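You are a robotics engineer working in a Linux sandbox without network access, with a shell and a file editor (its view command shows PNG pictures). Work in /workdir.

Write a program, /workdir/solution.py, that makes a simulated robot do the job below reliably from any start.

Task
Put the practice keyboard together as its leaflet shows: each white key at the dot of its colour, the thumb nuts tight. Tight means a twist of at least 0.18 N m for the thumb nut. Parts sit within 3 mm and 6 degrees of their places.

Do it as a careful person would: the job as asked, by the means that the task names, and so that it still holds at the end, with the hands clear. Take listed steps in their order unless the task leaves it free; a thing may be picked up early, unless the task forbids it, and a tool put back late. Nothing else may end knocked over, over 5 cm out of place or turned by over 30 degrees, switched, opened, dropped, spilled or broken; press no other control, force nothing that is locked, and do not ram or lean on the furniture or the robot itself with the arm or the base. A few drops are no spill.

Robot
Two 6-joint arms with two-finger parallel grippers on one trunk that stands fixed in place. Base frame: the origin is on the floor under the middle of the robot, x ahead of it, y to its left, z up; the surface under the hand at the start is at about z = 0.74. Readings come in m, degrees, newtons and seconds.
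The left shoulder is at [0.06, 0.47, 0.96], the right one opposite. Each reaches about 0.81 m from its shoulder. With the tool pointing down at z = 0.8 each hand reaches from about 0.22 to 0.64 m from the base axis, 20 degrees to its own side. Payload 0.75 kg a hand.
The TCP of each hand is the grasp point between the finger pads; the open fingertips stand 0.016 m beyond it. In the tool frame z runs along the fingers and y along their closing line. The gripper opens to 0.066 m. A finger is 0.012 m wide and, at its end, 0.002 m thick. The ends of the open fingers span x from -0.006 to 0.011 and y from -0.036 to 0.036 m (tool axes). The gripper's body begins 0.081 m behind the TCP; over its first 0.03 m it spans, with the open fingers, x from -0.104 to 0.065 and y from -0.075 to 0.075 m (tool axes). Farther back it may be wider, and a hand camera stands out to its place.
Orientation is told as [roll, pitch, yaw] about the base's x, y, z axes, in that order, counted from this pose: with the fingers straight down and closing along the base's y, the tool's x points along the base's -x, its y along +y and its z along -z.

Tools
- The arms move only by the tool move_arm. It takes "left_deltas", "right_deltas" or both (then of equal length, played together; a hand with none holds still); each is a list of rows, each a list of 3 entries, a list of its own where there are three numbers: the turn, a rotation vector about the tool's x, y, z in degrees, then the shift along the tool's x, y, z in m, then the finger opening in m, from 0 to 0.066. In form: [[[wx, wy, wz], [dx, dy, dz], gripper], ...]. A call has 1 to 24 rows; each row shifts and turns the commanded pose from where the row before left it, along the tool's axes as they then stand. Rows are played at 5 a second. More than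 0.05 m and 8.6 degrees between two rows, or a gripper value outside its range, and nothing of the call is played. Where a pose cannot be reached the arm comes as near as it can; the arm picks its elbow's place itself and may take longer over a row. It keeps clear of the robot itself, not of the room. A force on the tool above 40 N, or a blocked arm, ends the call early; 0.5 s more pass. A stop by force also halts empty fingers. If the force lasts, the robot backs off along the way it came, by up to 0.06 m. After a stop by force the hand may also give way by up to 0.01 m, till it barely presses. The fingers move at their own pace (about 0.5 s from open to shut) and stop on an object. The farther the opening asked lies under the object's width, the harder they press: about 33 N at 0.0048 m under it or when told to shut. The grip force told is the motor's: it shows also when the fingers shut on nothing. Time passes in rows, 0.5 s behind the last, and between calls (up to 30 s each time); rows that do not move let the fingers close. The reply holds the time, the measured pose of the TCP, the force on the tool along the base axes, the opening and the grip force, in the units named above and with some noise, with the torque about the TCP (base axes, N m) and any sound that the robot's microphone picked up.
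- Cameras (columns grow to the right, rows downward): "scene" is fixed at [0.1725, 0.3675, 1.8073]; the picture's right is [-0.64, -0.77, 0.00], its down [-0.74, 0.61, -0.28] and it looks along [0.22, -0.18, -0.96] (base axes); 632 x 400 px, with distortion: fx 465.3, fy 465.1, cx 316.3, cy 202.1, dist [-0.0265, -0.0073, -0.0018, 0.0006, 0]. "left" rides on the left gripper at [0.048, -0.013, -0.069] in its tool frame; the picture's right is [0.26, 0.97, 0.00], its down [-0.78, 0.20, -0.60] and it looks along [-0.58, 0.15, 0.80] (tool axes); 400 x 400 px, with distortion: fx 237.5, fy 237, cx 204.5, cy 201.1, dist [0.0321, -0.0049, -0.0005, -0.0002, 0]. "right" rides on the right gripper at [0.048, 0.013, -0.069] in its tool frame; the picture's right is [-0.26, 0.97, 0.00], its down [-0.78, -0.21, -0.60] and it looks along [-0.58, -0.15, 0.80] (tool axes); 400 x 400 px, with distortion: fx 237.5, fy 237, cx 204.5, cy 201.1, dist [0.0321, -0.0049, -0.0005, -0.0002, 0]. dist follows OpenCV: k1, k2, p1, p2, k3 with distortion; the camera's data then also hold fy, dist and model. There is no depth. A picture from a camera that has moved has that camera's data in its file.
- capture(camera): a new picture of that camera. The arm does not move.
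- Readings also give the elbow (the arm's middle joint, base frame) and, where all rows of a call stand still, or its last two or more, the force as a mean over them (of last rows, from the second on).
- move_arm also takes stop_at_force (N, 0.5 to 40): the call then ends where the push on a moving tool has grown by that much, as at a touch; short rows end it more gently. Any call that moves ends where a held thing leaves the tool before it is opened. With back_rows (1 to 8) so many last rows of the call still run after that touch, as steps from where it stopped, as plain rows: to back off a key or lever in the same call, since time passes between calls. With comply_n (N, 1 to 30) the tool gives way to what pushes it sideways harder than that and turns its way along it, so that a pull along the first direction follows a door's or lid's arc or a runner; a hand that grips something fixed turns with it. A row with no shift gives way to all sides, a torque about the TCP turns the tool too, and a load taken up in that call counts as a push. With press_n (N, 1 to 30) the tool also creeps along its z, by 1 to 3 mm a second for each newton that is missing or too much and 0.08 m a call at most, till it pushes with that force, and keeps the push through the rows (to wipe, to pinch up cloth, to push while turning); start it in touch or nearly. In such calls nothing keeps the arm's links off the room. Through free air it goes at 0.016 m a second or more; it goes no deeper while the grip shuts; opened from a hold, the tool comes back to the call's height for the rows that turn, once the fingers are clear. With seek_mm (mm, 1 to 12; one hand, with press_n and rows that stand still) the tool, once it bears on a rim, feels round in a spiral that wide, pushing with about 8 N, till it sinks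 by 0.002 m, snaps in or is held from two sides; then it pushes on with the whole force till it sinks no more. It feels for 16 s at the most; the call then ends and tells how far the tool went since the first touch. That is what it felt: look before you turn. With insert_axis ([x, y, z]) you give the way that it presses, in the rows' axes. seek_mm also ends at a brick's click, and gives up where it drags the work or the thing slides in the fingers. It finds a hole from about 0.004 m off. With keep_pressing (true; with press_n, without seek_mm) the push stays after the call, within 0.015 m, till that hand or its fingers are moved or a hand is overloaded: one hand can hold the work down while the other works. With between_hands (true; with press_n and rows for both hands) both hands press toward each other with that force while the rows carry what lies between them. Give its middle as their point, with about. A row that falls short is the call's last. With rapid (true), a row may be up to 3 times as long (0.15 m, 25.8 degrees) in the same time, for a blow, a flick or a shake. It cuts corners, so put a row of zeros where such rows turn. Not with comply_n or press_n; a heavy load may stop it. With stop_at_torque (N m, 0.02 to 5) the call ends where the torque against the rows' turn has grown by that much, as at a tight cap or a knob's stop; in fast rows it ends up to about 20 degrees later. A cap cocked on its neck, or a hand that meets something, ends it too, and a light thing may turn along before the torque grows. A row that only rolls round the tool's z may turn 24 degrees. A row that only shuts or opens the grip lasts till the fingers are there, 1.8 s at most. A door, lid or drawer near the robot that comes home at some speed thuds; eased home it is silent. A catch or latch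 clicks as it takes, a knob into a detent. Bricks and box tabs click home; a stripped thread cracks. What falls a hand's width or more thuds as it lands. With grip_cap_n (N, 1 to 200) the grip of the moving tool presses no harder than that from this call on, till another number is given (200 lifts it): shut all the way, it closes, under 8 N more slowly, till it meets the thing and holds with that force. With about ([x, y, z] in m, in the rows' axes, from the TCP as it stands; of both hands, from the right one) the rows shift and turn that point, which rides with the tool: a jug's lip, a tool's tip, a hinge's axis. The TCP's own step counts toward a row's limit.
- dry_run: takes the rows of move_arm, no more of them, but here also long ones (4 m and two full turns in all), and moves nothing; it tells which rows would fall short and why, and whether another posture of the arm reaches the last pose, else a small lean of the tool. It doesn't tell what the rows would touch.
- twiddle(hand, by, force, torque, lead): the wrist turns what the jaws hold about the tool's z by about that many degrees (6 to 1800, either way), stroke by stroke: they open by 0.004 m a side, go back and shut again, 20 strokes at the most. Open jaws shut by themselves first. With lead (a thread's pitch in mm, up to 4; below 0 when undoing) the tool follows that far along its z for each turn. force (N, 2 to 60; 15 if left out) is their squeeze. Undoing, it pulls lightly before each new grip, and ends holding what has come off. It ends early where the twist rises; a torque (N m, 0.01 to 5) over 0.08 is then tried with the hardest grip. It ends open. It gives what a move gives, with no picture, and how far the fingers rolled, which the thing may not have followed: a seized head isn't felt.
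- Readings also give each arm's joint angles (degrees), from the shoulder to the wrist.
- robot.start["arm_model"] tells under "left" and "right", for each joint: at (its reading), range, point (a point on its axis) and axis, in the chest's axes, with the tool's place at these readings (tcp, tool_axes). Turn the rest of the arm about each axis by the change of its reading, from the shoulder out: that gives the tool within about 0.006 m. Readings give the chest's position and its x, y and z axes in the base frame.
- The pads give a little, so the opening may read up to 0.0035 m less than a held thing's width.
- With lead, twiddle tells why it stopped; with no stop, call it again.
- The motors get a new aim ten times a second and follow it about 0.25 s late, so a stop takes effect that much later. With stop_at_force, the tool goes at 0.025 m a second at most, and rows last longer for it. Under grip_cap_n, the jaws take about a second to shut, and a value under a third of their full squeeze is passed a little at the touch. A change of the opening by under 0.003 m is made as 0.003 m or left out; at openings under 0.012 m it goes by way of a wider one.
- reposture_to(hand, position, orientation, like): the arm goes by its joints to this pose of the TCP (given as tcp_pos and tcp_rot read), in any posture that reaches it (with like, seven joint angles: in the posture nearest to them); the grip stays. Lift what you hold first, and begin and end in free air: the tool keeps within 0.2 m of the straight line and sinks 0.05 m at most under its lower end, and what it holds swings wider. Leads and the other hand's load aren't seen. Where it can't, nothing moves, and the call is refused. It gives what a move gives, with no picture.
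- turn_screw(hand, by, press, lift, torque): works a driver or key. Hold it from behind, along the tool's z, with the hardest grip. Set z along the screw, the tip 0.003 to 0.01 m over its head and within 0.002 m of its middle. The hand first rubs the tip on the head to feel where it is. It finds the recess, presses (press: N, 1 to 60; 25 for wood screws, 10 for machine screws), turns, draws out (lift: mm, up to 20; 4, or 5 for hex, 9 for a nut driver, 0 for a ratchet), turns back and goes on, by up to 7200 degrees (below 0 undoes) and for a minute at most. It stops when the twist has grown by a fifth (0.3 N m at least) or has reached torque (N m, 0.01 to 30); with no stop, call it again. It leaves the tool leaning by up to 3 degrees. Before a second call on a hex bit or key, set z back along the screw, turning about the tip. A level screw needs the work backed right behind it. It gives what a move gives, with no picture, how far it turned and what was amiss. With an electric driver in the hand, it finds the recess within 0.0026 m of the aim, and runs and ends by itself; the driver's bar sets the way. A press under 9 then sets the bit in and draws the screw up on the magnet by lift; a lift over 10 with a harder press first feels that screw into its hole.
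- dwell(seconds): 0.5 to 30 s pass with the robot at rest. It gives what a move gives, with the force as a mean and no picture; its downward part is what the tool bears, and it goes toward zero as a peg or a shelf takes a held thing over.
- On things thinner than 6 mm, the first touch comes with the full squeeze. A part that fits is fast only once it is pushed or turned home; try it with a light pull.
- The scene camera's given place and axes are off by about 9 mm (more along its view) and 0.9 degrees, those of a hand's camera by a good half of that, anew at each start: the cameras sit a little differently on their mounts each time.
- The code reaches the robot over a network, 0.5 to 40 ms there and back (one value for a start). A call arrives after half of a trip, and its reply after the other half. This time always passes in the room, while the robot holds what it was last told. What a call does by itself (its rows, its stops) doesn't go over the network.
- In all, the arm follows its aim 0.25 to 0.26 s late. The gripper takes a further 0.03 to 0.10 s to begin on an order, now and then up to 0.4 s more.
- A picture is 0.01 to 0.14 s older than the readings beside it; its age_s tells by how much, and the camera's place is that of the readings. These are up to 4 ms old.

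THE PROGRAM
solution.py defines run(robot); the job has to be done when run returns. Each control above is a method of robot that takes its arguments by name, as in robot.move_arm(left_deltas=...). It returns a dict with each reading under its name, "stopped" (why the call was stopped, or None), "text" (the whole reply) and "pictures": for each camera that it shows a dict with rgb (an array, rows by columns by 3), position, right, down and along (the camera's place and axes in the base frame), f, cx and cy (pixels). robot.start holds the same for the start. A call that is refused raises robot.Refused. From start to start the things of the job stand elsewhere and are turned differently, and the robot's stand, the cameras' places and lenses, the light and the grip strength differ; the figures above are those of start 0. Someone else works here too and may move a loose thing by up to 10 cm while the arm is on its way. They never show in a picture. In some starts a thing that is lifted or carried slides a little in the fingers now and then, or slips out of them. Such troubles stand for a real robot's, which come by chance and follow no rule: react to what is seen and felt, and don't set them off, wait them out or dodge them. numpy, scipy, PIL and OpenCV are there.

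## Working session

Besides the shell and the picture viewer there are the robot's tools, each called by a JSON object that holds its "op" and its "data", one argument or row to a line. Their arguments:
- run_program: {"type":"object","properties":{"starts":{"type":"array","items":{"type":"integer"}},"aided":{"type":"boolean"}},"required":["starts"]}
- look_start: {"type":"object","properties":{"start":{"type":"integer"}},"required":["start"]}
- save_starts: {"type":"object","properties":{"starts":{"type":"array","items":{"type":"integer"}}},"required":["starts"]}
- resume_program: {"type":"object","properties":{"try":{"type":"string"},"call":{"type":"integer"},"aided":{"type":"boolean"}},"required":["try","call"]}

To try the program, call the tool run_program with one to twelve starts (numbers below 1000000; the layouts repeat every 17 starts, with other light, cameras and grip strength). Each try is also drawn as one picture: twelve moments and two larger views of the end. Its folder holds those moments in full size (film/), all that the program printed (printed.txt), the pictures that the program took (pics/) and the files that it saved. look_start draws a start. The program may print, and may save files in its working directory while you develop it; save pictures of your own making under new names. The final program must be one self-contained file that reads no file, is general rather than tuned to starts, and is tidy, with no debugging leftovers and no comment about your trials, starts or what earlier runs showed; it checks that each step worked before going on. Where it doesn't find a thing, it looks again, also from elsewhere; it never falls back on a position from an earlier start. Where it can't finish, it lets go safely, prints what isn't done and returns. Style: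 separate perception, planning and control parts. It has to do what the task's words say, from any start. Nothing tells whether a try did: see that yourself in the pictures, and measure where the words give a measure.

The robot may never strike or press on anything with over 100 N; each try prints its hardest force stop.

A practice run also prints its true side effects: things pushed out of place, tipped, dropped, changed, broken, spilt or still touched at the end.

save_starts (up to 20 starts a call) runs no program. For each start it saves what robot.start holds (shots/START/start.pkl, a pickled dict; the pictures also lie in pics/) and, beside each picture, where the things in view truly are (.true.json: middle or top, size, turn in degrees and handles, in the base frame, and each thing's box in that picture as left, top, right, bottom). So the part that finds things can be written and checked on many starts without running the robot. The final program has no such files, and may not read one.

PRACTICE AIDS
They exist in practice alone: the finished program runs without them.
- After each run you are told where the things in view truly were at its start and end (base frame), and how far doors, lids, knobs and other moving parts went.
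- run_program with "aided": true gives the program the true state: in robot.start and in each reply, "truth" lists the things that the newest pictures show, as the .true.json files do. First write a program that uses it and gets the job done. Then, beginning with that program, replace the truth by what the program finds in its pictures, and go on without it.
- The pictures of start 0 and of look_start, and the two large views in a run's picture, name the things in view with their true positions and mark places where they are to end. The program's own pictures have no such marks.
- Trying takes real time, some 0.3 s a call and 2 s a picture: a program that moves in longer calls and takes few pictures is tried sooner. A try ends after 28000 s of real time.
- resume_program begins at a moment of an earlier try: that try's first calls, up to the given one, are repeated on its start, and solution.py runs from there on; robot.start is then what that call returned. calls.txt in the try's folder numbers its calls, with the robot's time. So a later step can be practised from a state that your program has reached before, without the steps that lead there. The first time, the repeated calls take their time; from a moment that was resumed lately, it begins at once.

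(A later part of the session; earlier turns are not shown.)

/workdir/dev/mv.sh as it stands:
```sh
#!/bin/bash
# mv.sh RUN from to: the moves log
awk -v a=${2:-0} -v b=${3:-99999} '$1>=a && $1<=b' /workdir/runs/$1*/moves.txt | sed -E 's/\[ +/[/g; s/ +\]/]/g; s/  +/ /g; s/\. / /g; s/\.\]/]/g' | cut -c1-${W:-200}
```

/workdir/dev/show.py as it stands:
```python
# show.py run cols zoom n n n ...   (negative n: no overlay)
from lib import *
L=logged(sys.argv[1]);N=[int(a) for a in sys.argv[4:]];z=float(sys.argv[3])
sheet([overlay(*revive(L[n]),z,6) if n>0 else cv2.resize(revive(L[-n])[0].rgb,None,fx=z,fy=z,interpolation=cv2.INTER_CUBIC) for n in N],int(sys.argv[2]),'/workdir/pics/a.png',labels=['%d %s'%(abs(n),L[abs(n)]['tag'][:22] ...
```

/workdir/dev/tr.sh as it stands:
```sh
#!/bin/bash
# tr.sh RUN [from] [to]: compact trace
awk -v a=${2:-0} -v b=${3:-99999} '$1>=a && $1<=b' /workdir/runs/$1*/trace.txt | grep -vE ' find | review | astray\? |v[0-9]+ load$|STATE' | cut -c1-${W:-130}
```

```bash
cd /workdir; cp -r src old/src_ctx11a; cat src/85_screw.py src/90_run.py
```

```text
class Screwing:
    """Runs a thumb nut down its stud stroke by stroke, and tightens it."""

    # Twists in N m: one that a running nut doesn't take, and one that is over 0.18 beyond the doubt of a reading.
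    STIFF, TIGHT = 0.12, 0.22

    def __init__(self, lookout, nut, step):
        self.lookout, self.bench, self.nut, self.step = lookout, lookout.bench, nut, step
        self.plan = best_stroke(lookout.arms, self.bench, step)
        if not self.plan:
            raise Trouble("no hand can turn the nut")
        self.arm, self.angle, self.running = self.plan.arm, self.plan.first, []
        trace("SCREW", self.arm.side, brief(self.plan.grasp.tool), round(self.plan.first / DEG), round(self.plan.last / DEG))

    @property
    def gap(self):
        """How high the nut was last seen over the rail."""
        return (inverse(self.bench.bed.pose @ self.step.seat) @ self.nut.pose)[2, 3]

    def at(self, angle, lift=0.0):
        return self.bench.bed.pose @ self.step.seat @ shift(z=self.gap + lift) @ turn_z(angle) @ self.plan.grasp.tool

    def turn(self, to, gripping):
        """Takes the hand round the stud."""
        angles = np.linspace(self.angle, to, int(abs(to - self.angle) / (8.1 * DEG)) + 2)[1:]
        self.angle, self.arm.opening = to, 0 if gripping else self.plan.grasp.width + 14
        if not self.arm.steer([self.at(angle, -0.7 * gripping) for angle in angles], gripping):
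            raise Trouble("the hand does not get round the nut")

    def drive(self, by):
        """Turns the nut clockwise. Returns the twist on it: what is read beyond the friction that the wrist has there."""
        self.turn(max(self.angle - by, self.plan.last), gripping=True)
        if abs(self.arm.width - self.plan.grasp.width) > 4:
            raise Trouble("the fingers have lost the nut")
        reading = self.arm.twist / -self.plan.grasp.tool[2, 2]
        twist = reading - np.median([0.05] + [read for angle, read in self.running if abs(angle - self.angle) < 40 * DEG])
        if twist < self.STIFF and by > 10 * DEG:
            self.running.append((self.angle, reading))
        trace("  turn", round(by / DEG), round(twist, 2), round(reading, 2), round(self.arm.width, 1), self.arm.miss(self.at(self.angle)).round(1))
        return twist

    def stroke(self, stiff):
        """Grips the nut, turns it as far as the arm goes or till it holds, and goes back. Returns the greatest twist on it.

        Pads that slip round a tight nut catch on its ribs, so a stiff nut is felt in short steps from one rib to the next.
        """
        twists, steps_left = [], 8
        while steps_left and self.angle > self.plan.last + 3 * DEG:
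            feeling = bool(twists) and (stiff or max(twists) > self.STIFF)
            twists.append(self.drive((4.3 if feeling else 22 if stiff else 37) * DEG))
            steps_left -= feeling
        self.turn(self.plan.first, gripping=False)
        return max(twists)

    def tighten(self):
        """Returns once the nut is down and has twice held against enough twist."""
        arm, held, idle, twist = self.arm, 0, 0.0, 0.0
        arm.opening = self.plan.grasp.width + 14
        self.lookout.send(arm, above(arm.kinematics, self.at(self.angle), 28))
        self.lookout.sight_nut(arm, self.nut)
        mark = self.gap
        while held < 2 or self.gap > 0.7 * THREAD_LENGTH:
            if idle > 3:
                raise Trouble("the nut does not go down tight")
            if not (arm.near(self.at(self.angle), 1.8) or arm.settle(self.at(self.angle), 1.8)):
                raise Trouble("the fingers do not get down to the nut")
            twist = self.stroke(stiff=twist > self.STIFF)
            held = (held + (twist > self.TIGHT)) * (twist > self.STIFF)
            self.lookout.sight_nut(arm, self.nut, felt=True)
            idle += (self.plan.first - self.plan.last) / (2 * np.pi)
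            if self.gap < mark - THREAD_PITCH / 3:
                mark, idle = self.gap, 0.0
            trace("stroke", round(twist, 2), "gap", round(self.gap, 2))
        arm.lift(40)


# ======================================================================
# The job
# ======================================================================

class Assembly:
    """Goes through the leaflet's steps, and sorts out what goes wrong on the way."""

    MOST_MOVES = {"fit": 14, "tighten": 8}

    def __init__(self, robot):
        self.arms, self.bench = [Arm(robot, side) for side in ("left", "right")], Bench()
        self.lookout = Lookout(self.arms, self.bench)
        self.fitter = Fitter(self.lookout)
        self.hitches = (Trouble, robot.Refused)
        self.move, self.failed_takes, self.unseated = None, [], []

    def left_to_do(self):
        """The tasks that are still open, in their order: (verb, step)."""
        bench = self.bench
        return ([("tighten", step) for part, step in zip(bench.fitted, STEPS) if part.kind == "nut" and part not in bench.tight]
                + [("fit", step) for step in STEPS[len(bench.fitted):]])

    def attempt(self, action, *arguments):
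        """Returns whether an action went through."""
        try:
            action(*arguments)
            return True
        except self.hitches as hitch:
            print(f"Hitch: {hitch}.")
            trace("HITCH", action.__name__, hitch)
            return False

    def fit(self, step):
        """Makes one move toward fitting a step's part: to its seat, to a better place, upright, or clear of another."""
        arms, bench, fitter = self.arms, self.bench, self.fitter
        for part in bench.named(step.name):
            if in_seat(part, bench.bed.pose @ step.seat):
                bench.take_as_fitted(part, step)
                return
        move, onward = next_moves(arms, bench, step)
        if not move or sum(np.linalg.norm(place - move.part.middle) < 15 for place in self.failed_takes) > 1:
            self.loosen([move.part] if move else bench.named(step.name))
            return
        trace("STEP", step.name, move.part.name, move.arm.side, move.final, bool(onward), round(move.cost, 1), brief(move.grasp.tool))
        self.move = move
        self.failed_takes.append(move.part.middle)
        fitter.take(move)
        self.failed_takes = []
        if onward:
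            fitter.hand_over(move, onward)
        if not move.final:
            fitter.put_down(onward or move)
            if move.part.kind == "nut":
                self.lookout.check_place(move.part.middle)
            return
        (fitter.start_nut if step.name == "nut" else fitter.seat)(move, step)
        bench.take_as_fitted(move.part, step)

    def loosen(self, parts):
        """Pushes one of some parts that can't be taken as they lie."""
        self.move, self.failed_takes = shoving_move(self.arms, self.bench, parts), []
        if not self.move:
            raise Trouble("no hand can get at the next part")
        trace("SHOVE", self.move.part.name, self.move.arm.side, brief(self.move.start), brief(self.move.goal))
        self.fitter.shove(self.move)

    def tighten(self, step):
        nut = next(part for part, its_step in zip(self.bench.fitted, STEPS) if its_step is step)
        Screwing(self.lookout, nut, step).tighten()
        self.bench.tight.append(nut)

    def check_bed(self):
        """Finds the bed again, and takes back the last step if its part isn't where it was put."""
        bench, view = self.bench, self.lookout.check_bed()
        if not view:
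            raise Trouble("the key bed is nowhere to be seen")
        if bench.fitted and bench.fitted[-1] not in bench.tight and bench.fitted[-1] in self.lookout.astray(view):
            bench.loose.append(bench.fitted.pop())
            self.lookout.check_place(bench.loose[-1].middle)

    def unload(self, arm):
        if arm.holding:
            self.fitter.put_down(unloading_move(arm, self.bench))

    def recover(self, step):
        """Frees the hands after a hitch, and finds out how things stand."""
        for arm in self.arms:
            self.attempt(self.fitter.back_off, arm)
        self.attempt(self.check_bed)
        for arm in self.arms:
            if not self.attempt(self.unload, arm):
                self.attempt(self.fitter.back_off, arm)
        if self.move:
            self.move.arm.mishaps[id(self.move.grasp)] += 1
        for part in [self.move.part] if self.move else self.bench.named(step.name)[-1:]:
            self.attempt(self.lookout.check_place, part.middle)
        self.attempt(self.lookout.find_missing)

    def work(self):
        """Works through the tasks. A nut that won't go tight is passed over; a part that won't fit ends the work."""
        moves = collections.Counter()
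        self.attempt(self.lookout.find_missing)
        while tasks := [(verb, step) for verb, step in self.left_to_do() if moves[verb, id(step)] <= self.MOST_MOVES[verb]]:
            (verb, step), self.move = tasks[0], None
            moves[verb, id(step)] += 1
            if moves["fit", id(step)] > self.MOST_MOVES["fit"]:
                return
            if any(arm.held for arm in self.arms) or not self.attempt(self.fit if verb == "fit" else self.tighten, step):
                self.recover(step)

    def inspect(self):
        """A last look at the keyboard, from well above it."""
        view = self.lookout.check_bed()
        self.unseated = self.lookout.astray(view) if view else []

    def clear_hands(self):
        for arm in self.arms:
            self.attempt(self.unload, arm)
            self.attempt(self.lookout.park, arm)

    def report(self):
        tasks = [f"seat the {part.name}" for part in self.unseated] + [f"{verb} the {step.name}" for verb, step in self.left_to_do()]
        print(f"Not done: {', '.join(tasks)}." if tasks else "The keyboard is put together, and both nuts are tight.")


def run(robot):
    job = Assembly(robot)
    surveyed = job.attempt(job.lookout.survey) or job.attempt(job.lookout.survey)
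    if surveyed:
        job.work()
    job.clear_hands()
    if surveyed:
        job.attempt(job.inspect)
    job.report()
```

```bash
cd /workdir; cat src/70_arm.py; cat dev/h.py
```

```text
# ======================================================================
# Control: moving a soft, sticky arm precisely
# ======================================================================

class Servo:
    """Keeps track of the aim that an arm's motors follow, and learns how far the joints lag behind it."""

    # Each joint's usual lag in degrees: by the arm's weight, by friction, and by friction under that weight.
    USUAL = np.array([(0, 0.16, 0), (-1.51, 0.33, 0.85), (-0.26, 0.36, 0), (-0.39, 0.14, 0), (-0.16, 0.2, 0), (0, 0.18, 0)])
    SCATTER = np.array([0.07, 0.22, 0.35, 0.14, 0.28, 0.19])
    AIM_SPREAD = np.array([8, 8, 8, DEG, DEG, DEG])

    def __init__(self, kinematics, joints):
        self.kinematics, self.weights = kinematics, self.USUAL.copy()
        self.doubt = np.diag(np.r_[np.zeros(6), 0.05 + 0.1 * np.abs(self.USUAL).ravel()] ** 2)
        self.aim, self.pivot, self.surprised = None, None, False
        self.restart(kinematics.forward(joints))

    def restart(self, aim):
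        """Takes the aim to be about at this pose."""
        self.aim, self.pivot = aim, shift(*aim[:3, 3])
        self.doubt = block_diag(np.diag(self.AIM_SPREAD ** 2), self.doubt[6:, 6:])

    def rows(self, start, end):
        """Turns and shifts, as finely as the robot takes them, that bring the aim from one posture to another."""
        twist = to_twist(inverse(self.aim) @ self.kinematics.forward(end))
        if np.linalg.norm(twist[:3]) > 49 or np.linalg.norm(twist[3:]) > 8.4 * DEG:
            return self.rows(start, (start + end) / 2) + self.rows((start + end) / 2, end)
        way, turn = twist[:3].round(1), (twist[3:] / DEG).round(1)
        self.aim = rigid(self.aim @ from_twist(np.r_[way, turn * DEG]))
        return [[turn.tolist(), (way / 1000).tolist()]]

    def _nudged(self, joints):
        return [self.kinematics.forward(joints + nudge) for nudge in 1e-3 * np.eye(6)]

    def _causes(self, joints, step):
        heights = [apply(tool, (0, 0, -100))[2] for tool in [self.kinematics.forward(joints)] + self._nudged(joints)]
        levers = (heights[0] - heights[1:]) / (1, 0.5, 0.3, 0.1, 0.1, 1)
        way = np.clip(step / (0.05 * DEG), -1, 1)
        return np.column_stack([levers, way, way * np.abs(levers)])

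    def lead(self, joints, step):
        """How far ahead of the joints the aim has to be for them to make a step."""
        return (self._causes(joints, step) * self.weights).sum(1) * DEG

    def learn(self, joints, step, miss):
        """A Kalman update of the aim and of the lags, from how far a free move fell short of some joint angles."""
        back = inverse(self.kinematics.forward(joints)) @ self.pivot
        jacobian = np.column_stack([to_twist(inverse(self.pivot) @ tool @ back) for tool in self._nudged(joints)]) * 1e3
        design = np.hstack([np.linalg.pinv(jacobian) / DEG, block_diag(*self._causes(joints, step))])
        spread = design @ self.doubt @ design.T + np.diag(self.SCATTER ** 2)
        self.surprised = miss @ np.linalg.solve(spread, miss) > 45 * DEG ** 2
        if not self.surprised:
            gain = np.linalg.solve(spread, design @ self.doubt).T
            change = gain @ miss / DEG
            self.doubt -= gain @ spread @ gain.T
            self.doubt[:6, :6] += np.diag((self.AIM_SPREAD / 100) ** 2)
            self.weights += change[6:].reshape(self.weights.shape)
            self.aim = self.pivot @ from_twist(-change[:6]) @ inverse(self.pivot) @ self.aim


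class Arm:
    """Moves one arm by its joints, leading each by as much as its friction holds it back."""

    def __init__(self, robot, side):
        self.robot, self.side = robot, side
        self.kinematics = Kinematics(robot.start["arm_model"][side], robot.start["chest position"])
        self.correction = np.eye(4)
        self.opening = self.last_opening = WIDE_OPEN
        self._read(robot.start)
        self.command, self.servo = self.joints.copy(), Servo(self.kinematics, self.joints)
        camera = View.told_pose(robot.start["pictures"][side])
        self.kinematics.told_mount = inverse(self.kinematics.forward(self.joints)) @ camera
        cast = View(robot.start["pictures"][side], self.kinematics, self.joints, None).finger_colour()
        self.gain = np.float32((1, 1, 0.96) / cast)
        self.held, self.hold, self.errand = None, None, None
        self.mishaps = collections.Counter()

    def _read(self, reply):
        self.reply = reply
        rotation = Rotation.from_euler("xyz", reply[self.side + "_tcp_rot"], degrees=True).as_matrix()
        told = pose(rotation, 1000 * np.array(reply[self.side + "_tcp_pos"])) @ FINGERS_DOWN
        coarse = np.delete(reply[self.side + "_joint angles"], 2) * self.kinematics.signs * DEG
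        fine = self.kinematics.backward(told)
        self.joints = fine if fine is not None and np.abs(fine - coarse).max() < DEG else coarse
        self.width = 1000 * reply[self.side + "_grip_width"]

    @property
    def tool(self):
        return self.correction @ self.kinematics.tool(self.joints)

    @property
    def holding(self):
        return self.held is not None and self.width > 6

    @property
    def twist(self):
        """The torque in N m against a clockwise roll of the hand, with the wrist's own friction."""
        return -np.dot(self.reply[self.side + "_wrist_torque"], self.kinematics.forward(self.joints)[:3, 2])

    def solve(self, tool):
        return self.kinematics.joints(inverse(self.correction) @ tool)

    def _send(self, commands):
        moves = [] if commands and self.opening == self.last_opening else [[[0, 0, 0], [0, 0, 0]]]
        for command in commands:
            moves += self.servo.rows(self.command, command)
            self.command = command
        rows, self.last_opening = [move + [self.opening / 1000] for move in moves], self.opening
        for first in range(0, len(rows), 24):
            self._read(self.robot.move_arm(**{self.side + "_deltas": rows[first:first + 24]}))
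            if self.reply["stopped"] or "out of reach" in self.reply["text"]:
                self.command = self.joints.copy()
                self.servo.restart(self.kinematics.forward(self.joints))
                return False
        return True

    def follow(self, path, touching=False):
        """Goes through joint readings, one a row. Returns whether nothing stopped it."""
        steps = np.diff([self.joints, *path], axis=0)
        leads = np.array([self.servo.lead(joints, step) for joints, step in zip(path, steps)])
        if not self._send([self.joints + leads[0]] + list(path + leads)):
            return False
        if not touching:
            self.servo.learn(path[-1], steps[-1], wrap(path[-1] - self.joints))
        return True

    def steer(self, tools, touching=False):
        """Goes through tool poses, one a row, but more slowly where the elbow has far to go."""
        path = [self.solve(tool) for tool in tools]
        if any(joints is None for joints in path) or np.abs(np.diff([self.joints, *path], axis=0)).max() > 40 * DEG:
            return False
        legs = [np.linspace(a, b, 2 + int(abs(b - a)[2] / (4 * DEG)))[1:] for a, b in zip([self.joints, *path], path)]
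        return self.follow(list(np.concatenate(legs)), touching)

    def sweep(self, *stations):
        """Goes smoothly through stations in joint space."""
        path = np.concatenate([np.linspace(a, b, 12) for a, b in zip([self.joints, *stations], stations)])
        tools = [self.kinematics.forward(joints) for joints in path]
        twists = np.array([to_twist(inverse(a) @ b) for a, b in zip(tools, tools[1:])])
        rows = np.max([np.linalg.norm(twists[:, :3], axis=1) / 36, np.linalg.norm(twists[:, 3:], axis=1) / (7.5 * DEG),
                       np.abs(np.diff(path[:, 2])) / (10 * DEG)], 0)
        progress = np.r_[0, np.cumsum(rows + 1e-9)]
        pace = np.cumsum(np.r_[0.4, np.ones(int(progress[-1])), 0.5, 0.15])
        marks = pace / pace[-1] * progress[-1]
        arrived = self.follow(list(np.column_stack([np.interp(marks, progress, column) for column in path.T])))
        if self.servo.surprised:
            self.servo.restart(self.servo.aim)
        return arrived

    def glide(self, tool, step=12.0, touching=False):
        """Goes straight to a tool pose, in rows of about `step` mm that get shorter toward the end."""
        start = self.tool
        twist = to_twist(inverse(start) @ tool)
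        count = int(max(np.linalg.norm(twist[:3]) / step, np.linalg.norm(twist[3:]) / (4 * DEG)) * 1.4) + 1
        return self.steer([blend(start, tool, 1 - (1 - k / count) ** 1.6) for k in range(1, count + 1)], touching)

    def miss(self, tool):
        """The way from the fingertips to where they would be at this tool pose."""
        return apply(tool, (0, 0, FINGER_TIP)) - apply(self.tool, (0, 0, FINGER_TIP))

    @property
    def scatter(self):
        """By about how many mm the hand's height is a matter of chance; the more, the straighter the elbow."""
        return np.interp(self.joints[2] / DEG, (34, 60), (3.6, 1.0))

    def held_up(self, tool):
        """Whether the hand stands so much higher than a tool pose that something must be in its way."""
        return self.miss(tool)[2] < -2 - 1.5 * self.scatter

    def near(self, tool, sideways, times=1.0):
        return np.linalg.norm(self.miss(tool) / (sideways, sideways, 1.5 + self.scatter / 2)) < times

    def settle(self, tool, sideways, step=8.0):
        """Goes to a tool pose, and tries again if it comes to rest too far off. Returns whether it is about there."""
        for _ in range(3):
            if not self.glide(tool, step) or self.miss(tool)[2] < -9:
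                return False
            if self.near(tool, sideways):
                break
        return self.near(tool, sideways, 2.5)

    def descend(self, tool, height):
        """Goes down to a tool pose from a height over it in short steps, but stops where something bears the hand."""
        for up in np.arange(height, -1, -7):
            if not self.glide(shift(z=up) @ tool, 4 + 8 * (up == height), True) or self.held_up(shift(z=up + 3) @ tool):
                break

    def lift(self, height, step=12.0):
        """Goes straight up, and in toward the shoulder where the reach ends."""
        start = self.tool
        straight = next((up for up in np.arange(height, 0, -5) if self.solve(shift(z=up) @ start) is not None), 0)
        if straight > 0:
            self.glide(shift(z=straight) @ start, step)
        if straight < height:
            self.sweep(raised(self.kinematics, self.joints, height - straight))

    def grip(self, opening):
        self.opening = float(np.clip(opening, 0, WIDE_OPEN))
        self._send([])

    def travel(self, joints, ceiling):
        """Goes to a far posture, over everything that is lower than the ceiling."""
        load = apply(self.hold, self.held.shape.corners) if self.held else np.zeros((0, 3))
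        self.correction = np.eye(4)
        return self.sweep(*way_over(self.kinematics, self.joints, joints, load, ceiling))

    def picture(self):
        """A new view of this hand's camera. The picture also tells if the arm has crept on since its last move."""
        picture = self.robot.capture(camera=self.side)["pictures"][self.side]
        told = View.told_pose(picture) @ inverse(self.kinematics.told_mount)
        crept = np.linalg.norm((told - self.kinematics.forward(self.joints))[:3, 3])
        if crept > 0.8 and (joints := self.kinematics.backward(told)) is not None:
            trace("CREPT", round(crept, 1), (wrap(joints - self.joints) / DEG).round(1))
            self.joints = self.joints + wrap(joints - self.joints)
        view = View(picture, self.kinematics, self.joints, self.gain)
        view.pose = self.correction @ view.pose
        view.hide_fingers(self.width)
        return view

    def trust(self, view):
        """Takes the hand to be where the fit of its newest view says."""
        self.correction = view.pose @ inverse(self.kinematics.camera(view.joints))

    @property
    def parked(self):
        return self.kinematics.backward(shift(330, 0.9 * self.kinematics.shoulder[1], 1010) @ FINGERS_DOWN)


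# ---------------- development harness
import pickle,time,traceback
np.set_printoptions(precision=2,suppress=True,linewidth=220)
exec(open('/workdir/dev/draw.py').read())
class Counted:
    n=0;hitches=0;clock=0;views=0
    def __init__(s,r): s.r=r;s.start=r.start;s.Refused=r.Refused
    def __getattr__(s,k):
        def f(**a):
            if time.time()-T0>60*globals().get('LIMIT',20) or os.path.exists('/tmp/stop'): trace('TIME LIMIT');raise Enough
            Counted.n+=1;d=getattr(s.r,k)(**a);Counted.clock=d.get('clock',Counted.clock)
            odd=[l for l in d['text'].split('\n') if any(w in l.lower() for w in('sound','heard','thud','click','stop','reach','left the','slip','crack')) and 'so far' not in l]
            if k!='capture' and (odd or d.get('stopped')): trace('  !',k,d.get('stopped'),' / '.join(odd)[:400])
            return d
        return f
def trace(*a):
    Counted.hitches+=a[0]=='HITCH'
    with open('trace.txt','a') as f: print('%d %.0fs'%(Counted.n,Counted.clock),*a,file=f)
def trace_views(views,bodies,tag):
    for v in views: trace_view(v,bodies,tag,v is views[0])
def trace_view(view,bodies,tag,say=True):
    Counted.views+=1;say and trace('v%d'%Counted.views,tag)
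    with open('views.pkl','ab') as f: pickle.dump(dict(n=Counted.views,tag=tag,png=cv2.imencode('.png',view.rgb)[1],free=np.packbits(view.free),v={k:getattr(view,k) for k in('gain','joints','focal','centre','distortion','pose')},kin=dict(view.kinematics.__dict__),bodies=[(b.name,b.pose) for b in bodies]),f)
def save_state(arms,bench,tag):
    trace('STATE',tag,'real %.0f cpu %.0f rss %.0f'%(time.time()-T0,time.process_time(),resource.getrusage(0).ru_maxrss/1e3))
    pickle.dump(dict(arms=[(a.kinematics.__dict__,{k:getattr(a,k) for k in('gain','command','opening','last_opening','joints','width')}|dict(servo={k:v for k,v in a.servo.__dict__.items() if k!='kinematics'})) for a in arms],bed=bench.bed.pose,mat=bench.mat,loose=[(p.name,p.pose) for p in bench.loose],fitted=[(p.name,p.pose) for p in bench.fitted],tight=len(bench.tight)),open('state_%d.pkl'%Counted.n,'wb'))
def load_state(robot,path):
    D=pickle.load(open('/workdir/runs/'+path,'rb'));Counted.n=int(path.split('_')[-1][:-4]);robot.start=pickle.load(open('/workdir/shots/0/start.pkl','rb'))
    job=Assembly(robot);b=job.bench
    for a,(k,d) in zip(job.arms,D['arms']): a.kinematics.__dict__.update(k);s=d.pop('servo',{});a.__dict__.update(d);a.servo.restart(a.kinematics.forward(a.command));a.servo.__dict__.update(s)
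    b.bed=Part('bed',D['bed']);b.mat=D['mat'];b.loose=[Part(*p) for p in D['loose']];b.fitted=[Part(*p) for p in D['fitted']];b.tight=b.fitted[15:15+D.get('tight',0)]
    return job
import resource
T0=time.time();_run=run
class Enough(Exception): pass
def _saving(f):
    def g(s,step):
        save_state(s.arms,s.bench,f.__name__+' '+step.name)
        done=len(s.bench.fitted)+len(s.bench.tight)
        if done>getattr(Counted,'done',-1): Counted.done=done;Counted.hitches=0
        if done>=globals().get('UPTO',99) or Counted.hitches>=globals().get('HITCHES',4): print('dev stop at',step.name);raise Enough
        return f(s,step)
    g.__name__=f.__name__;return g
Assembly.fit=_saving(Assembly.fit);Assembly.tighten=_saving(Assembly.tighten)
def run(robot):
    global print
    robot=Counted(robot);say=__builtins__['print'] if isinstance(__builtins__,dict) else __builtins__.print
    def print(*a,**k):
        if k or not a[0].startswith('Hitch'): say(*a,**k)
    try:
        if 'STATE' in globals(): job=load_state(robot,STATE);job.work();job.clear_hands();job.attempt(job.inspect);job.report()
        else: _run(robot)
    except Enough: pass
    except Exception: trace('CRASH',traceback.format_exc());print(traceback.format_exc()[-500:])
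    trace('END','real %.0f cpu %.0f'%(time.time()-T0,time.process_time()))
_follow=Arm.follow
def _logged_follow(s,path,touching=False,**o):
    q0=s.joints.copy();ok=_follow(s,path,touching,**o)
    with open('moves.txt','a') as f: print(Counted.n,s.side[0],len(path),'T'*touching,ok,'SURPRISE'*int(s.servo.surprised and not touching),'q',(s.joints/DEG).round(),'dq',((path[-1]-(path[-2] if len(path)>1 else q0))/DEG).round(2),'err',((s.joints-path[-1])/DEG).round(2),'miss',(s.kinematics.forward(path[-1])-s.kinematics.forward(s.joints))[:3,3].round(1),s.reply[s.side+'_ft_force'],s.reply[s.side+'_wrist_torque'],round(s.width,1),file=f)
    with open('moves.pkl','ab') as f: pickle.dump((Counted.n,s.side,ok,touching,s.held and s.held.name,q0,path[-2] if len(path)>1 else q0,path[-1],s.command,s.joints,len(path)),f)
    return ok
Arm.follow=_logged_follow
import random
START=int(os.getcwd().split('start')[-1]) if 'start' in os.getcwd() else 0
_rng=random.Random(START);_travel=Arm.travel;_dropped=collections.Counter()
def _faulty_travel(s,joints,ceiling):
    F=globals().get('FAULTS',{}).get(START,{})
    if s.held and s.holding and _dropped[s.held.kind]<F.get(s.held.kind,(0,0))[1] and _rng.random()<F[s.held.kind][0]:
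        _dropped[s.held.kind]+=1
        s.correction=np.eye(4);st=way_over(s.kinematics,s.joints,joints,apply(s.hold,s.held.shape.corners),ceiling);u=_rng.uniform(0.1,1)
        s.sweep(st[0],st[0]+u*(st[1]-st[0]));trace('INJECT',s.held.name,round(u,2),brief(s.tool));s.grip(s.width+6);s.grip(0);return False
    return _travel(s,joints,ceiling)
Arm.travel=_faulty_travel
```

```bash
cd /workdir; cat dev/f.sh; dev/f.sh 035_start226 985 1030 | cut -c1-170; echo; dev/f.sh 035_start221 110 205 | cut -c1-190
```

```text
#!/bin/bash
# f.sh RUN_startS from to [extra exclude regex]: short trace
W=${W:-105} /workdir/dev/tr.sh $1 $2 $3 | grep -vE "check_place|find_missing| load [a-z]| bed 0|   step${4:+|$4}"; echo ...
985 1913s   turn 37 0.07 0.1 24.6 [1.3 1.  0.9]
986 1915s   turn 37 0.02 0.05 24.6 [1.7 0.5 1.1]
987 1916s   turn 37 -0.04 0.0 24.6 [ 1.9 -0.1  1.3]
988 1918s   turn 37 0.02 0.06 24.6 [ 1.5 -0.6  1.2]
991 1924s v337 nut 0.79 all 0.61 (50.5 97.9 69.4 | -0.0 -0.0 -0.0)
991 1924s stroke 0.07 gap 0.88
992 1927s   turn 37 0.05 0.08 24.6 [ 0.7  0.7 -0.5]
993 1929s   turn 37 -0.01 0.02 24.6 [ 1.3  0.8 -0.1]
994 1931s   turn 37 -0.03 0.0 24.6 [ 1.7  0.2 -0.1]
995 1932s   turn 37 0.0 0.04 24.6 [ 1.8 -0.4 -0.1]
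996 1934s   turn 37 0.17 0.22 24.6 [ 1.4 -0.8  0.2]
999 1941s v338 nut 0.77 all 0.59 (50.5 97.8 68.9 | 0.0 -0.0 0.0)
999 1941s stroke 0.17 gap 0.39
1001 1944s   turn 22 0.3 0.35 24.6 [-1.3  3.1 -2.7]
1002 1945s   turn 4 0.33 0.38 24.8 [-1.2  3.7 -2.6]
1003 1946s   turn 4 0.31 0.36 25.0 [-1.2  4.6 -2.7]
1004 1947s   turn 4 0.18 0.21 24.4 [-0.7  5.9 -2.7]
1005 1948s   turn 4 0.27 0.3 24.1 [-0.3  6.8 -2.5]
1006 1949s   turn 4 0.23 0.26 24.1 [-0.2  7.7 -2.5]
1007 1950s   turn 4 0.13 0.16 23.7 [ 1.   8.  -2.8]
1008 1951s   turn 4 0.01 0.04 22.7 [ 2.1  9.  -2.7]
1009 1952s HITCH tighten the fingers have lost the nut
1013 1958s v339 check_bed True (424.6 110.1 750.3 | -0.0 0.0 -0.5)
1020 1972s SCREW left (-3.0 0.0 18.5 | 180.0 0.0 -0.0) 320 136
1023 1982s v343 nut 0.71 all 0.64 (50.6 97.9 69.1 | 0.0 -0.0 0.0)
1025 1986s   turn 37 0.1 0.15 25.0 [ 0.4 -0.   0.2]
1026 1988s   turn 37 0.06 0.16 24.6 [-0.1 -1.8  0.2]
1027 1990s   turn 37 0.27 0.37 24.8 [-0.2 -0.8  0.5]
1028 1991s   turn 4 0.25 0.3 25.0 [-0.5 -0.6  0.4]
1029 1992s   turn 4 0.16 0.21 25.2 [-0.1 -0.7  0.7]
1030 1993s   turn 4 0.07 0.12 25.0 [-0.4 -0.6  0.7]
...

115 218s STEP re re left False True 2.2 (112.0 11.5 9.0 | 90.0 0.0 0.0)
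119 243s v21 part re 0.70
123 253s gripped 7.6 [-3.2 -1.9 -1.4] 21.3
123 253s HITCH fit the fingers did not close on the re
127 262s v22 check_bed True (424.6 185.1 749.3 | 0.0 0.0 -0.2)
133 272s STEP re re left False True 1.2 (118.0 11.5 9.0 | -90.0 0.0 -180.0)
136 290s v26 part re 0.61
141 297s HITCH fit the fingers do not get down to the re
145 305s v27 check_bed True (423.2 185.3 749.3 | 0.0 -0.0 -0.2)
151 314s SHOVE re left (333.6 319.0 761.6 | 91.6 1.3 -0.3) (362.9 318.9 761.6 | 91.6 1.3 -0.3)
169 358s STEP re re left False True 1.5 (87.0 11.5 9.0 | 90.0 0.0 0.0)
173 381s v34 part re 0.67
179 393s gripped 11.700000000000001 [-3.7 -1.8 -4.3] 22.5
179 393s HITCH fit the fingers did not close on the re
183 403s v35 check_bed True (425.6 183.6 749.3 | 0.0 0.0 -0.4)
189 413s STEP re re left False True 1.4 (118.0 -11.5 9.0 | 90.0 0.0 180.0)
192 430s v39 part re 0.65
194 434s   ! move_arm stopped in row 5 (left hand): the force on the tool passed its limit at 49 N (the r
194 434s HITCH fit the fingers do not get down to the re
198 440s v40 check_bed True (423.8 184.8 749.3 | 0.0 -0.0 -0.4)
204 448s SHOVE re left (356.0 299.5 759.2 | -88.8 0.6 -0.5) (401.0 299.2 759.2 | -88.8 0.6 -0.5)
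...
```

```bash
cd /workdir; dev/mv.sh 035_start221 188 197 | cut -c1-220; grep -n "^194 " runs/035_start221/trace.txt | cut -c1-500; cd dev; python3 show.py 035_start221 2 1.3 21 26 34 39
```

```text
188 l 12 True q [-5 31 78 -24 75 -151] dq [0.46 0.48 -0.53 -0.5 0.43 -0.31] err [-0.05 0.15 -0.14 -0.07 0.11 -0.14] miss [-0.1 0.7 0.5] [-12.6, 1.2, -0.9] [0.1, -0.2, -0.01] 66.1
191 l 24 True SURPRISE q [-13 25 100 -20 51 -3] dq [0 0.55 0.28 -0.16 -0.8 0.27] err [0.18 -2.49 -0.48 -1.02 1.05 1.53] miss [-5.2 3.2 -22] [-7.9, 6.8, 35.0] [-1.16, 0.53, -0.62] 66.1
194 l 7 False SURPRISE q [-14 25 100 -22 49 -4] dq [0.04 0.26 0.04 0.1 -0.16 -0] err [-0.9 -5.56 -1.12 -2.29 3 0.42] miss [-7.1 17.3 -49.6] [-2.0, 0.5, -0.3] [0.02, -0.17, 0.0] 37.6
196 l 11 True q [-15 19 98 -21 56 -7] dq [0 -0.08 -0.07 0.03 0.14 -0.05] err [-0.29 -1.28 -0.07 -0.07 0.03 -0.59] miss [-0.8 2.8 -10.5] [-0.7, -0.7, -5.9] [0.09, -0.22, 0.07] 45.5
197 l 6 True q [-20 26 78 -30 92 -23] dq [-0.18 0.28 -0.75 -0.38 1.34 -0.62] err [0.11 -0.03 -0.28 0.08 0.14 0.31] miss [-1.1 -0.7 -1.4] [-10.9, 4.4, -2.6] [0.03, -0.21, 0.06] 66.1
140:194 434s   ! move_arm stopped in row 5 (left hand): the force on the tool passed its limit at 49 N (the readings are from after the stop); the commanded pose is now the measured one stopped in row 5 (left hand): the force on the tool passed its limit at 49 N (the readings are from after the stop); the commanded pose is now the measured one
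141:194 434s HITCH fit the fingers do not get down to the re
```

View /workdir/pics/a.png

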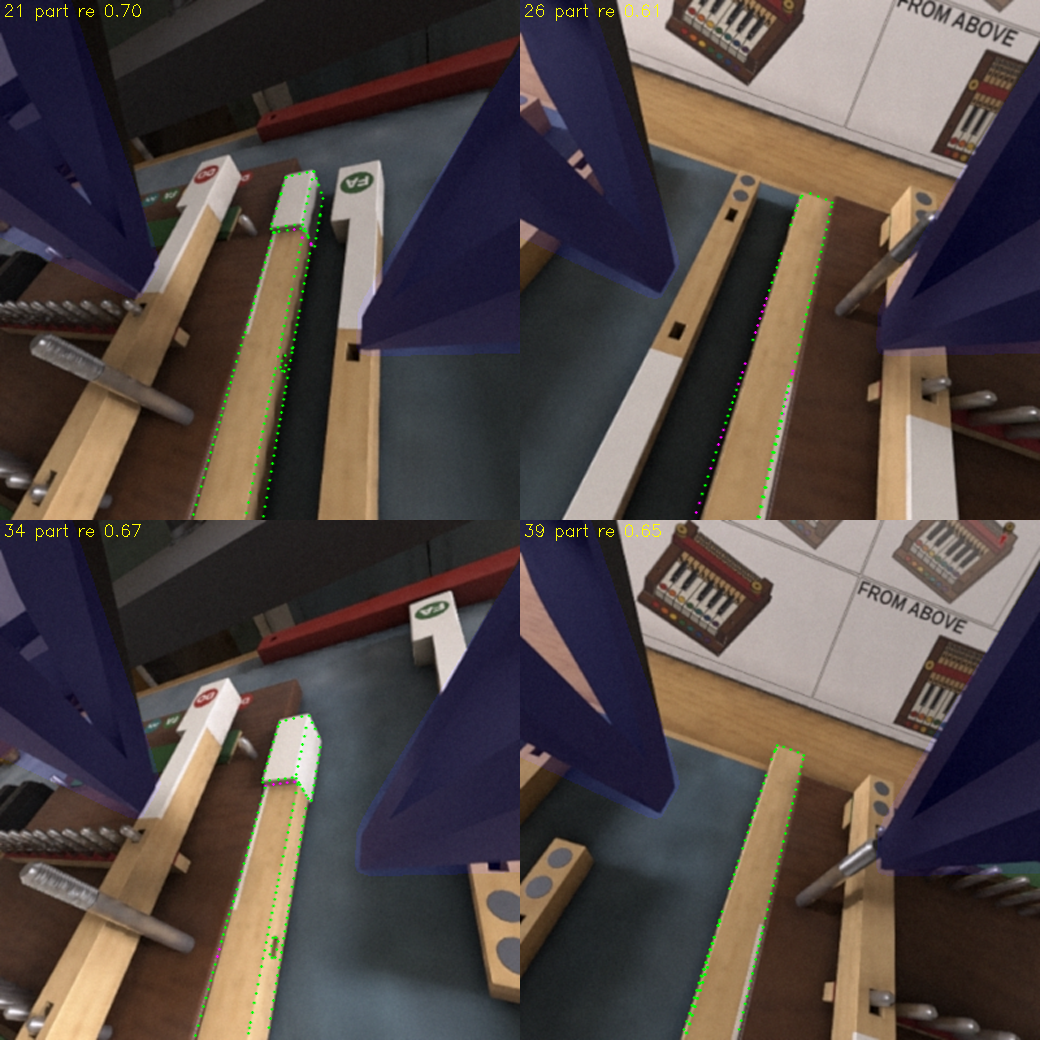

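```bash
cd /workdir; cat src/50_plan.py
```

```text
# ======================================================================
# Planning: room to move, and places to look from
# ======================================================================

TRUNK = Shape([box("anything", (100, 166), (-800, 800), (700, 866))])
HIGH_ENOUGH = 108.0
PIN_ROWS = np.array([(x, y, top - down) for x, top in ((BALANCE_X, BALANCE_TOP), (GUIDE_X, GUIDE_TOP))
                     for y in np.linspace(PIN_Y[0], PIN_Y[-1], 45) for down in (1, 8)])


def vantages(kinematics, target, level, distances):
    """Yields (joints, direction of view) for hand poses from which the camera sees a target well."""
    aim = kinematics.mount @ turn_x(12 * DEG)
    points, _ = hand_points(WIDE_OPEN)
    for yaw, pitch, roll in itertools.product(range(0, 360, 30), (-15, 5, 25), (-20, 0, 20)):
        turn = turn_z(yaw * DEG) @ turn_y(pitch * DEG) @ turn_x(roll * DEG) @ FINGERS_DOWN
        extent = apply(turn, points)
        for distance in distances:
            tool = shift(*(target - apply(turn @ aim, (0, 0, distance)))) @ turn
            low, high = extent.min(0) + tool[:3, 3], extent.max(0) + tool[:3, 3]
            joints = kinematics.joints(tool, 5)
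            if joints is not None and low[2] > level + HIGH_ENOUGH + 35 * (low[0] < 200) and high[0] < 690:
                yield joints, (turn @ aim)[:3, 2]


def best_vantage(kinematics, now, target, level, distances, used=()):
    """The joints for a steep look at a target, near the present ones and unlike the directions already used."""
    def cost(option):
        joints, direction = option
        likeness = sum(max(0.0, 0.5 - np.linalg.norm(direction - other)) for other in used)
        return 4 * (1 + direction[2]) + 0.5 * direction[1] + 0.15 * np.abs(joints - now).max() + 3 * likeness

    return min(vantages(kinematics, target, level, distances), key=cost, default=(None, None))


def varied_vantages(kinematics, targets, level, count):
    """Joints for looks at targets from postures that differ as much as possible."""
    options = [joints for target in targets for joints, direction in vantages(kinematics, target, level, (210, 290))
               if direction[2] < -0.62]
    chosen = options[:1]
    while 0 < len(chosen) < min(count, len(options)):
        apart = (np.array(options)[:, None] - chosen) * (3, 1.5, 1, 1.5, 1.5, 0.5)
        chosen.append(options[np.linalg.norm(apart, axis=2).min(1).argmax()])
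    return sorted(chosen, key=lambda joints: joints[5])


def room(points, things, spare=0.0):
    """The least distance from points, less what each should have to spare, to things and the trunk."""
    spare = np.broadcast_to(spare, len(points))
    least = (TRUNK.gaps(points) - spare).min()
    for thing in things:
        local = apply(inverse(thing.pose), points)
        near = (np.abs(local - thing.shape.middle) < thing.shape.size / 2 + 16).all(1)
        if near.any():
            least = min(least, (thing.shape.gaps(local[near]) - spare[near]).min())
    return least


def hand_room(tool, opening, things, floor=None):
    """The room that the hand has among things and, if its height at given points is told, over a floor."""
    points, spare = hand_points(round(opening))
    points = apply(tool, points)
    pin_rows = [apply(inverse(tool) @ thing.pose, PIN_ROWS) for thing in things if thing.name == "bed"]
    rooms = [room(points, things, spare)] + [finger_gaps(row, opening).min() - 3 for row in pin_rows]
    return min(rooms + [(points[:, 2] - floor(points) - spare).min() if floor else np.inf])


def backed_off(tool, distance):
    """A tool pose taken back as nearly upward as the plane of its fingers allows."""
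    return shift(*distance * unit(UP - tool[2, 1] * tool[:3, 1])) @ tool


def raised(kinematics, joints, height):
    """Joints that hold the hand so much higher, drawn in toward the shoulder as far as that needs."""
    tool = shift(z=height) @ kinematics.tool(joints)
    inward = unit((kinematics.shoulder - wrist_of(tool)) * (1, 1, 0))
    options = (kinematics.joints(shift(*inward * draw) @ tool) for draw in range(0, 200, 10))
    return next((option for option in options if option is not None), joints)


def above(kinematics, tool, height):
    """Joints that hold the hand at a height over a tool pose; None if that pose is out of reach."""
    joints = kinematics.joints(tool)
    return None if joints is None else raised(kinematics, joints, height)


def circling(rows):
    """For each row of a searching move, the share of the way done and a point of one round that ends in the middle."""
    shares = np.arange(1, rows + 1) / rows
    return zip(shares, np.column_stack([np.cos(8 * shares), np.sin(8 * shares)]) * (shares < 0.85)[:, None])


def crisscross(rows, bearing):
    """For each row of a searching move, the share of the way done and a point of strokes through the middle."""
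    shares = np.arange(1, rows + 1) / rows
    ways = np.column_stack([np.cos(bearing + np.pi * shares), np.sin(bearing + np.pi * shares)])
    return zip(shares, ways * np.sin(6 * np.pi * shares)[:, None])


def wiggle(rows):
    """For each row of a searching move, the share of the way done and a point of a circling that swells and dies away."""
    shares = np.arange(1, rows + 1) / rows
    sways = np.column_stack([np.cos(5 * np.pi * shares), np.sin(5 * np.pi * shares)])
    return zip(shares, sways * np.interp(shares, (0, 0.2, 0.5, 0.8, 0.95), (0, 0.3, 1, 1, 0))[:, None])


def way_over(kinematics, start, end, load, ceiling):
    """Stations in joint space between two postures that keep the hand, and its load's points, above a ceiling."""
    points = np.vstack([hand_points(WIDE_OPEN)[0][::3], load])

    def lack(joints):
        spots = apply(kinematics.tool(joints), points)
        return (np.where(spots[:, 0] < 185, TRUNK.bounds[1, 2] + 15, ceiling) - spots[:, 2]).max()

    for extra in range(0, 150, 15):
        stations = [raised(kinematics, joints, max(lack(joints) + extra, 0)) for joints in (start, end)]
        if max(lack(joints) for joints in np.linspace(*stations, 12)) < 6:
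            break
    return stations + [end]
```

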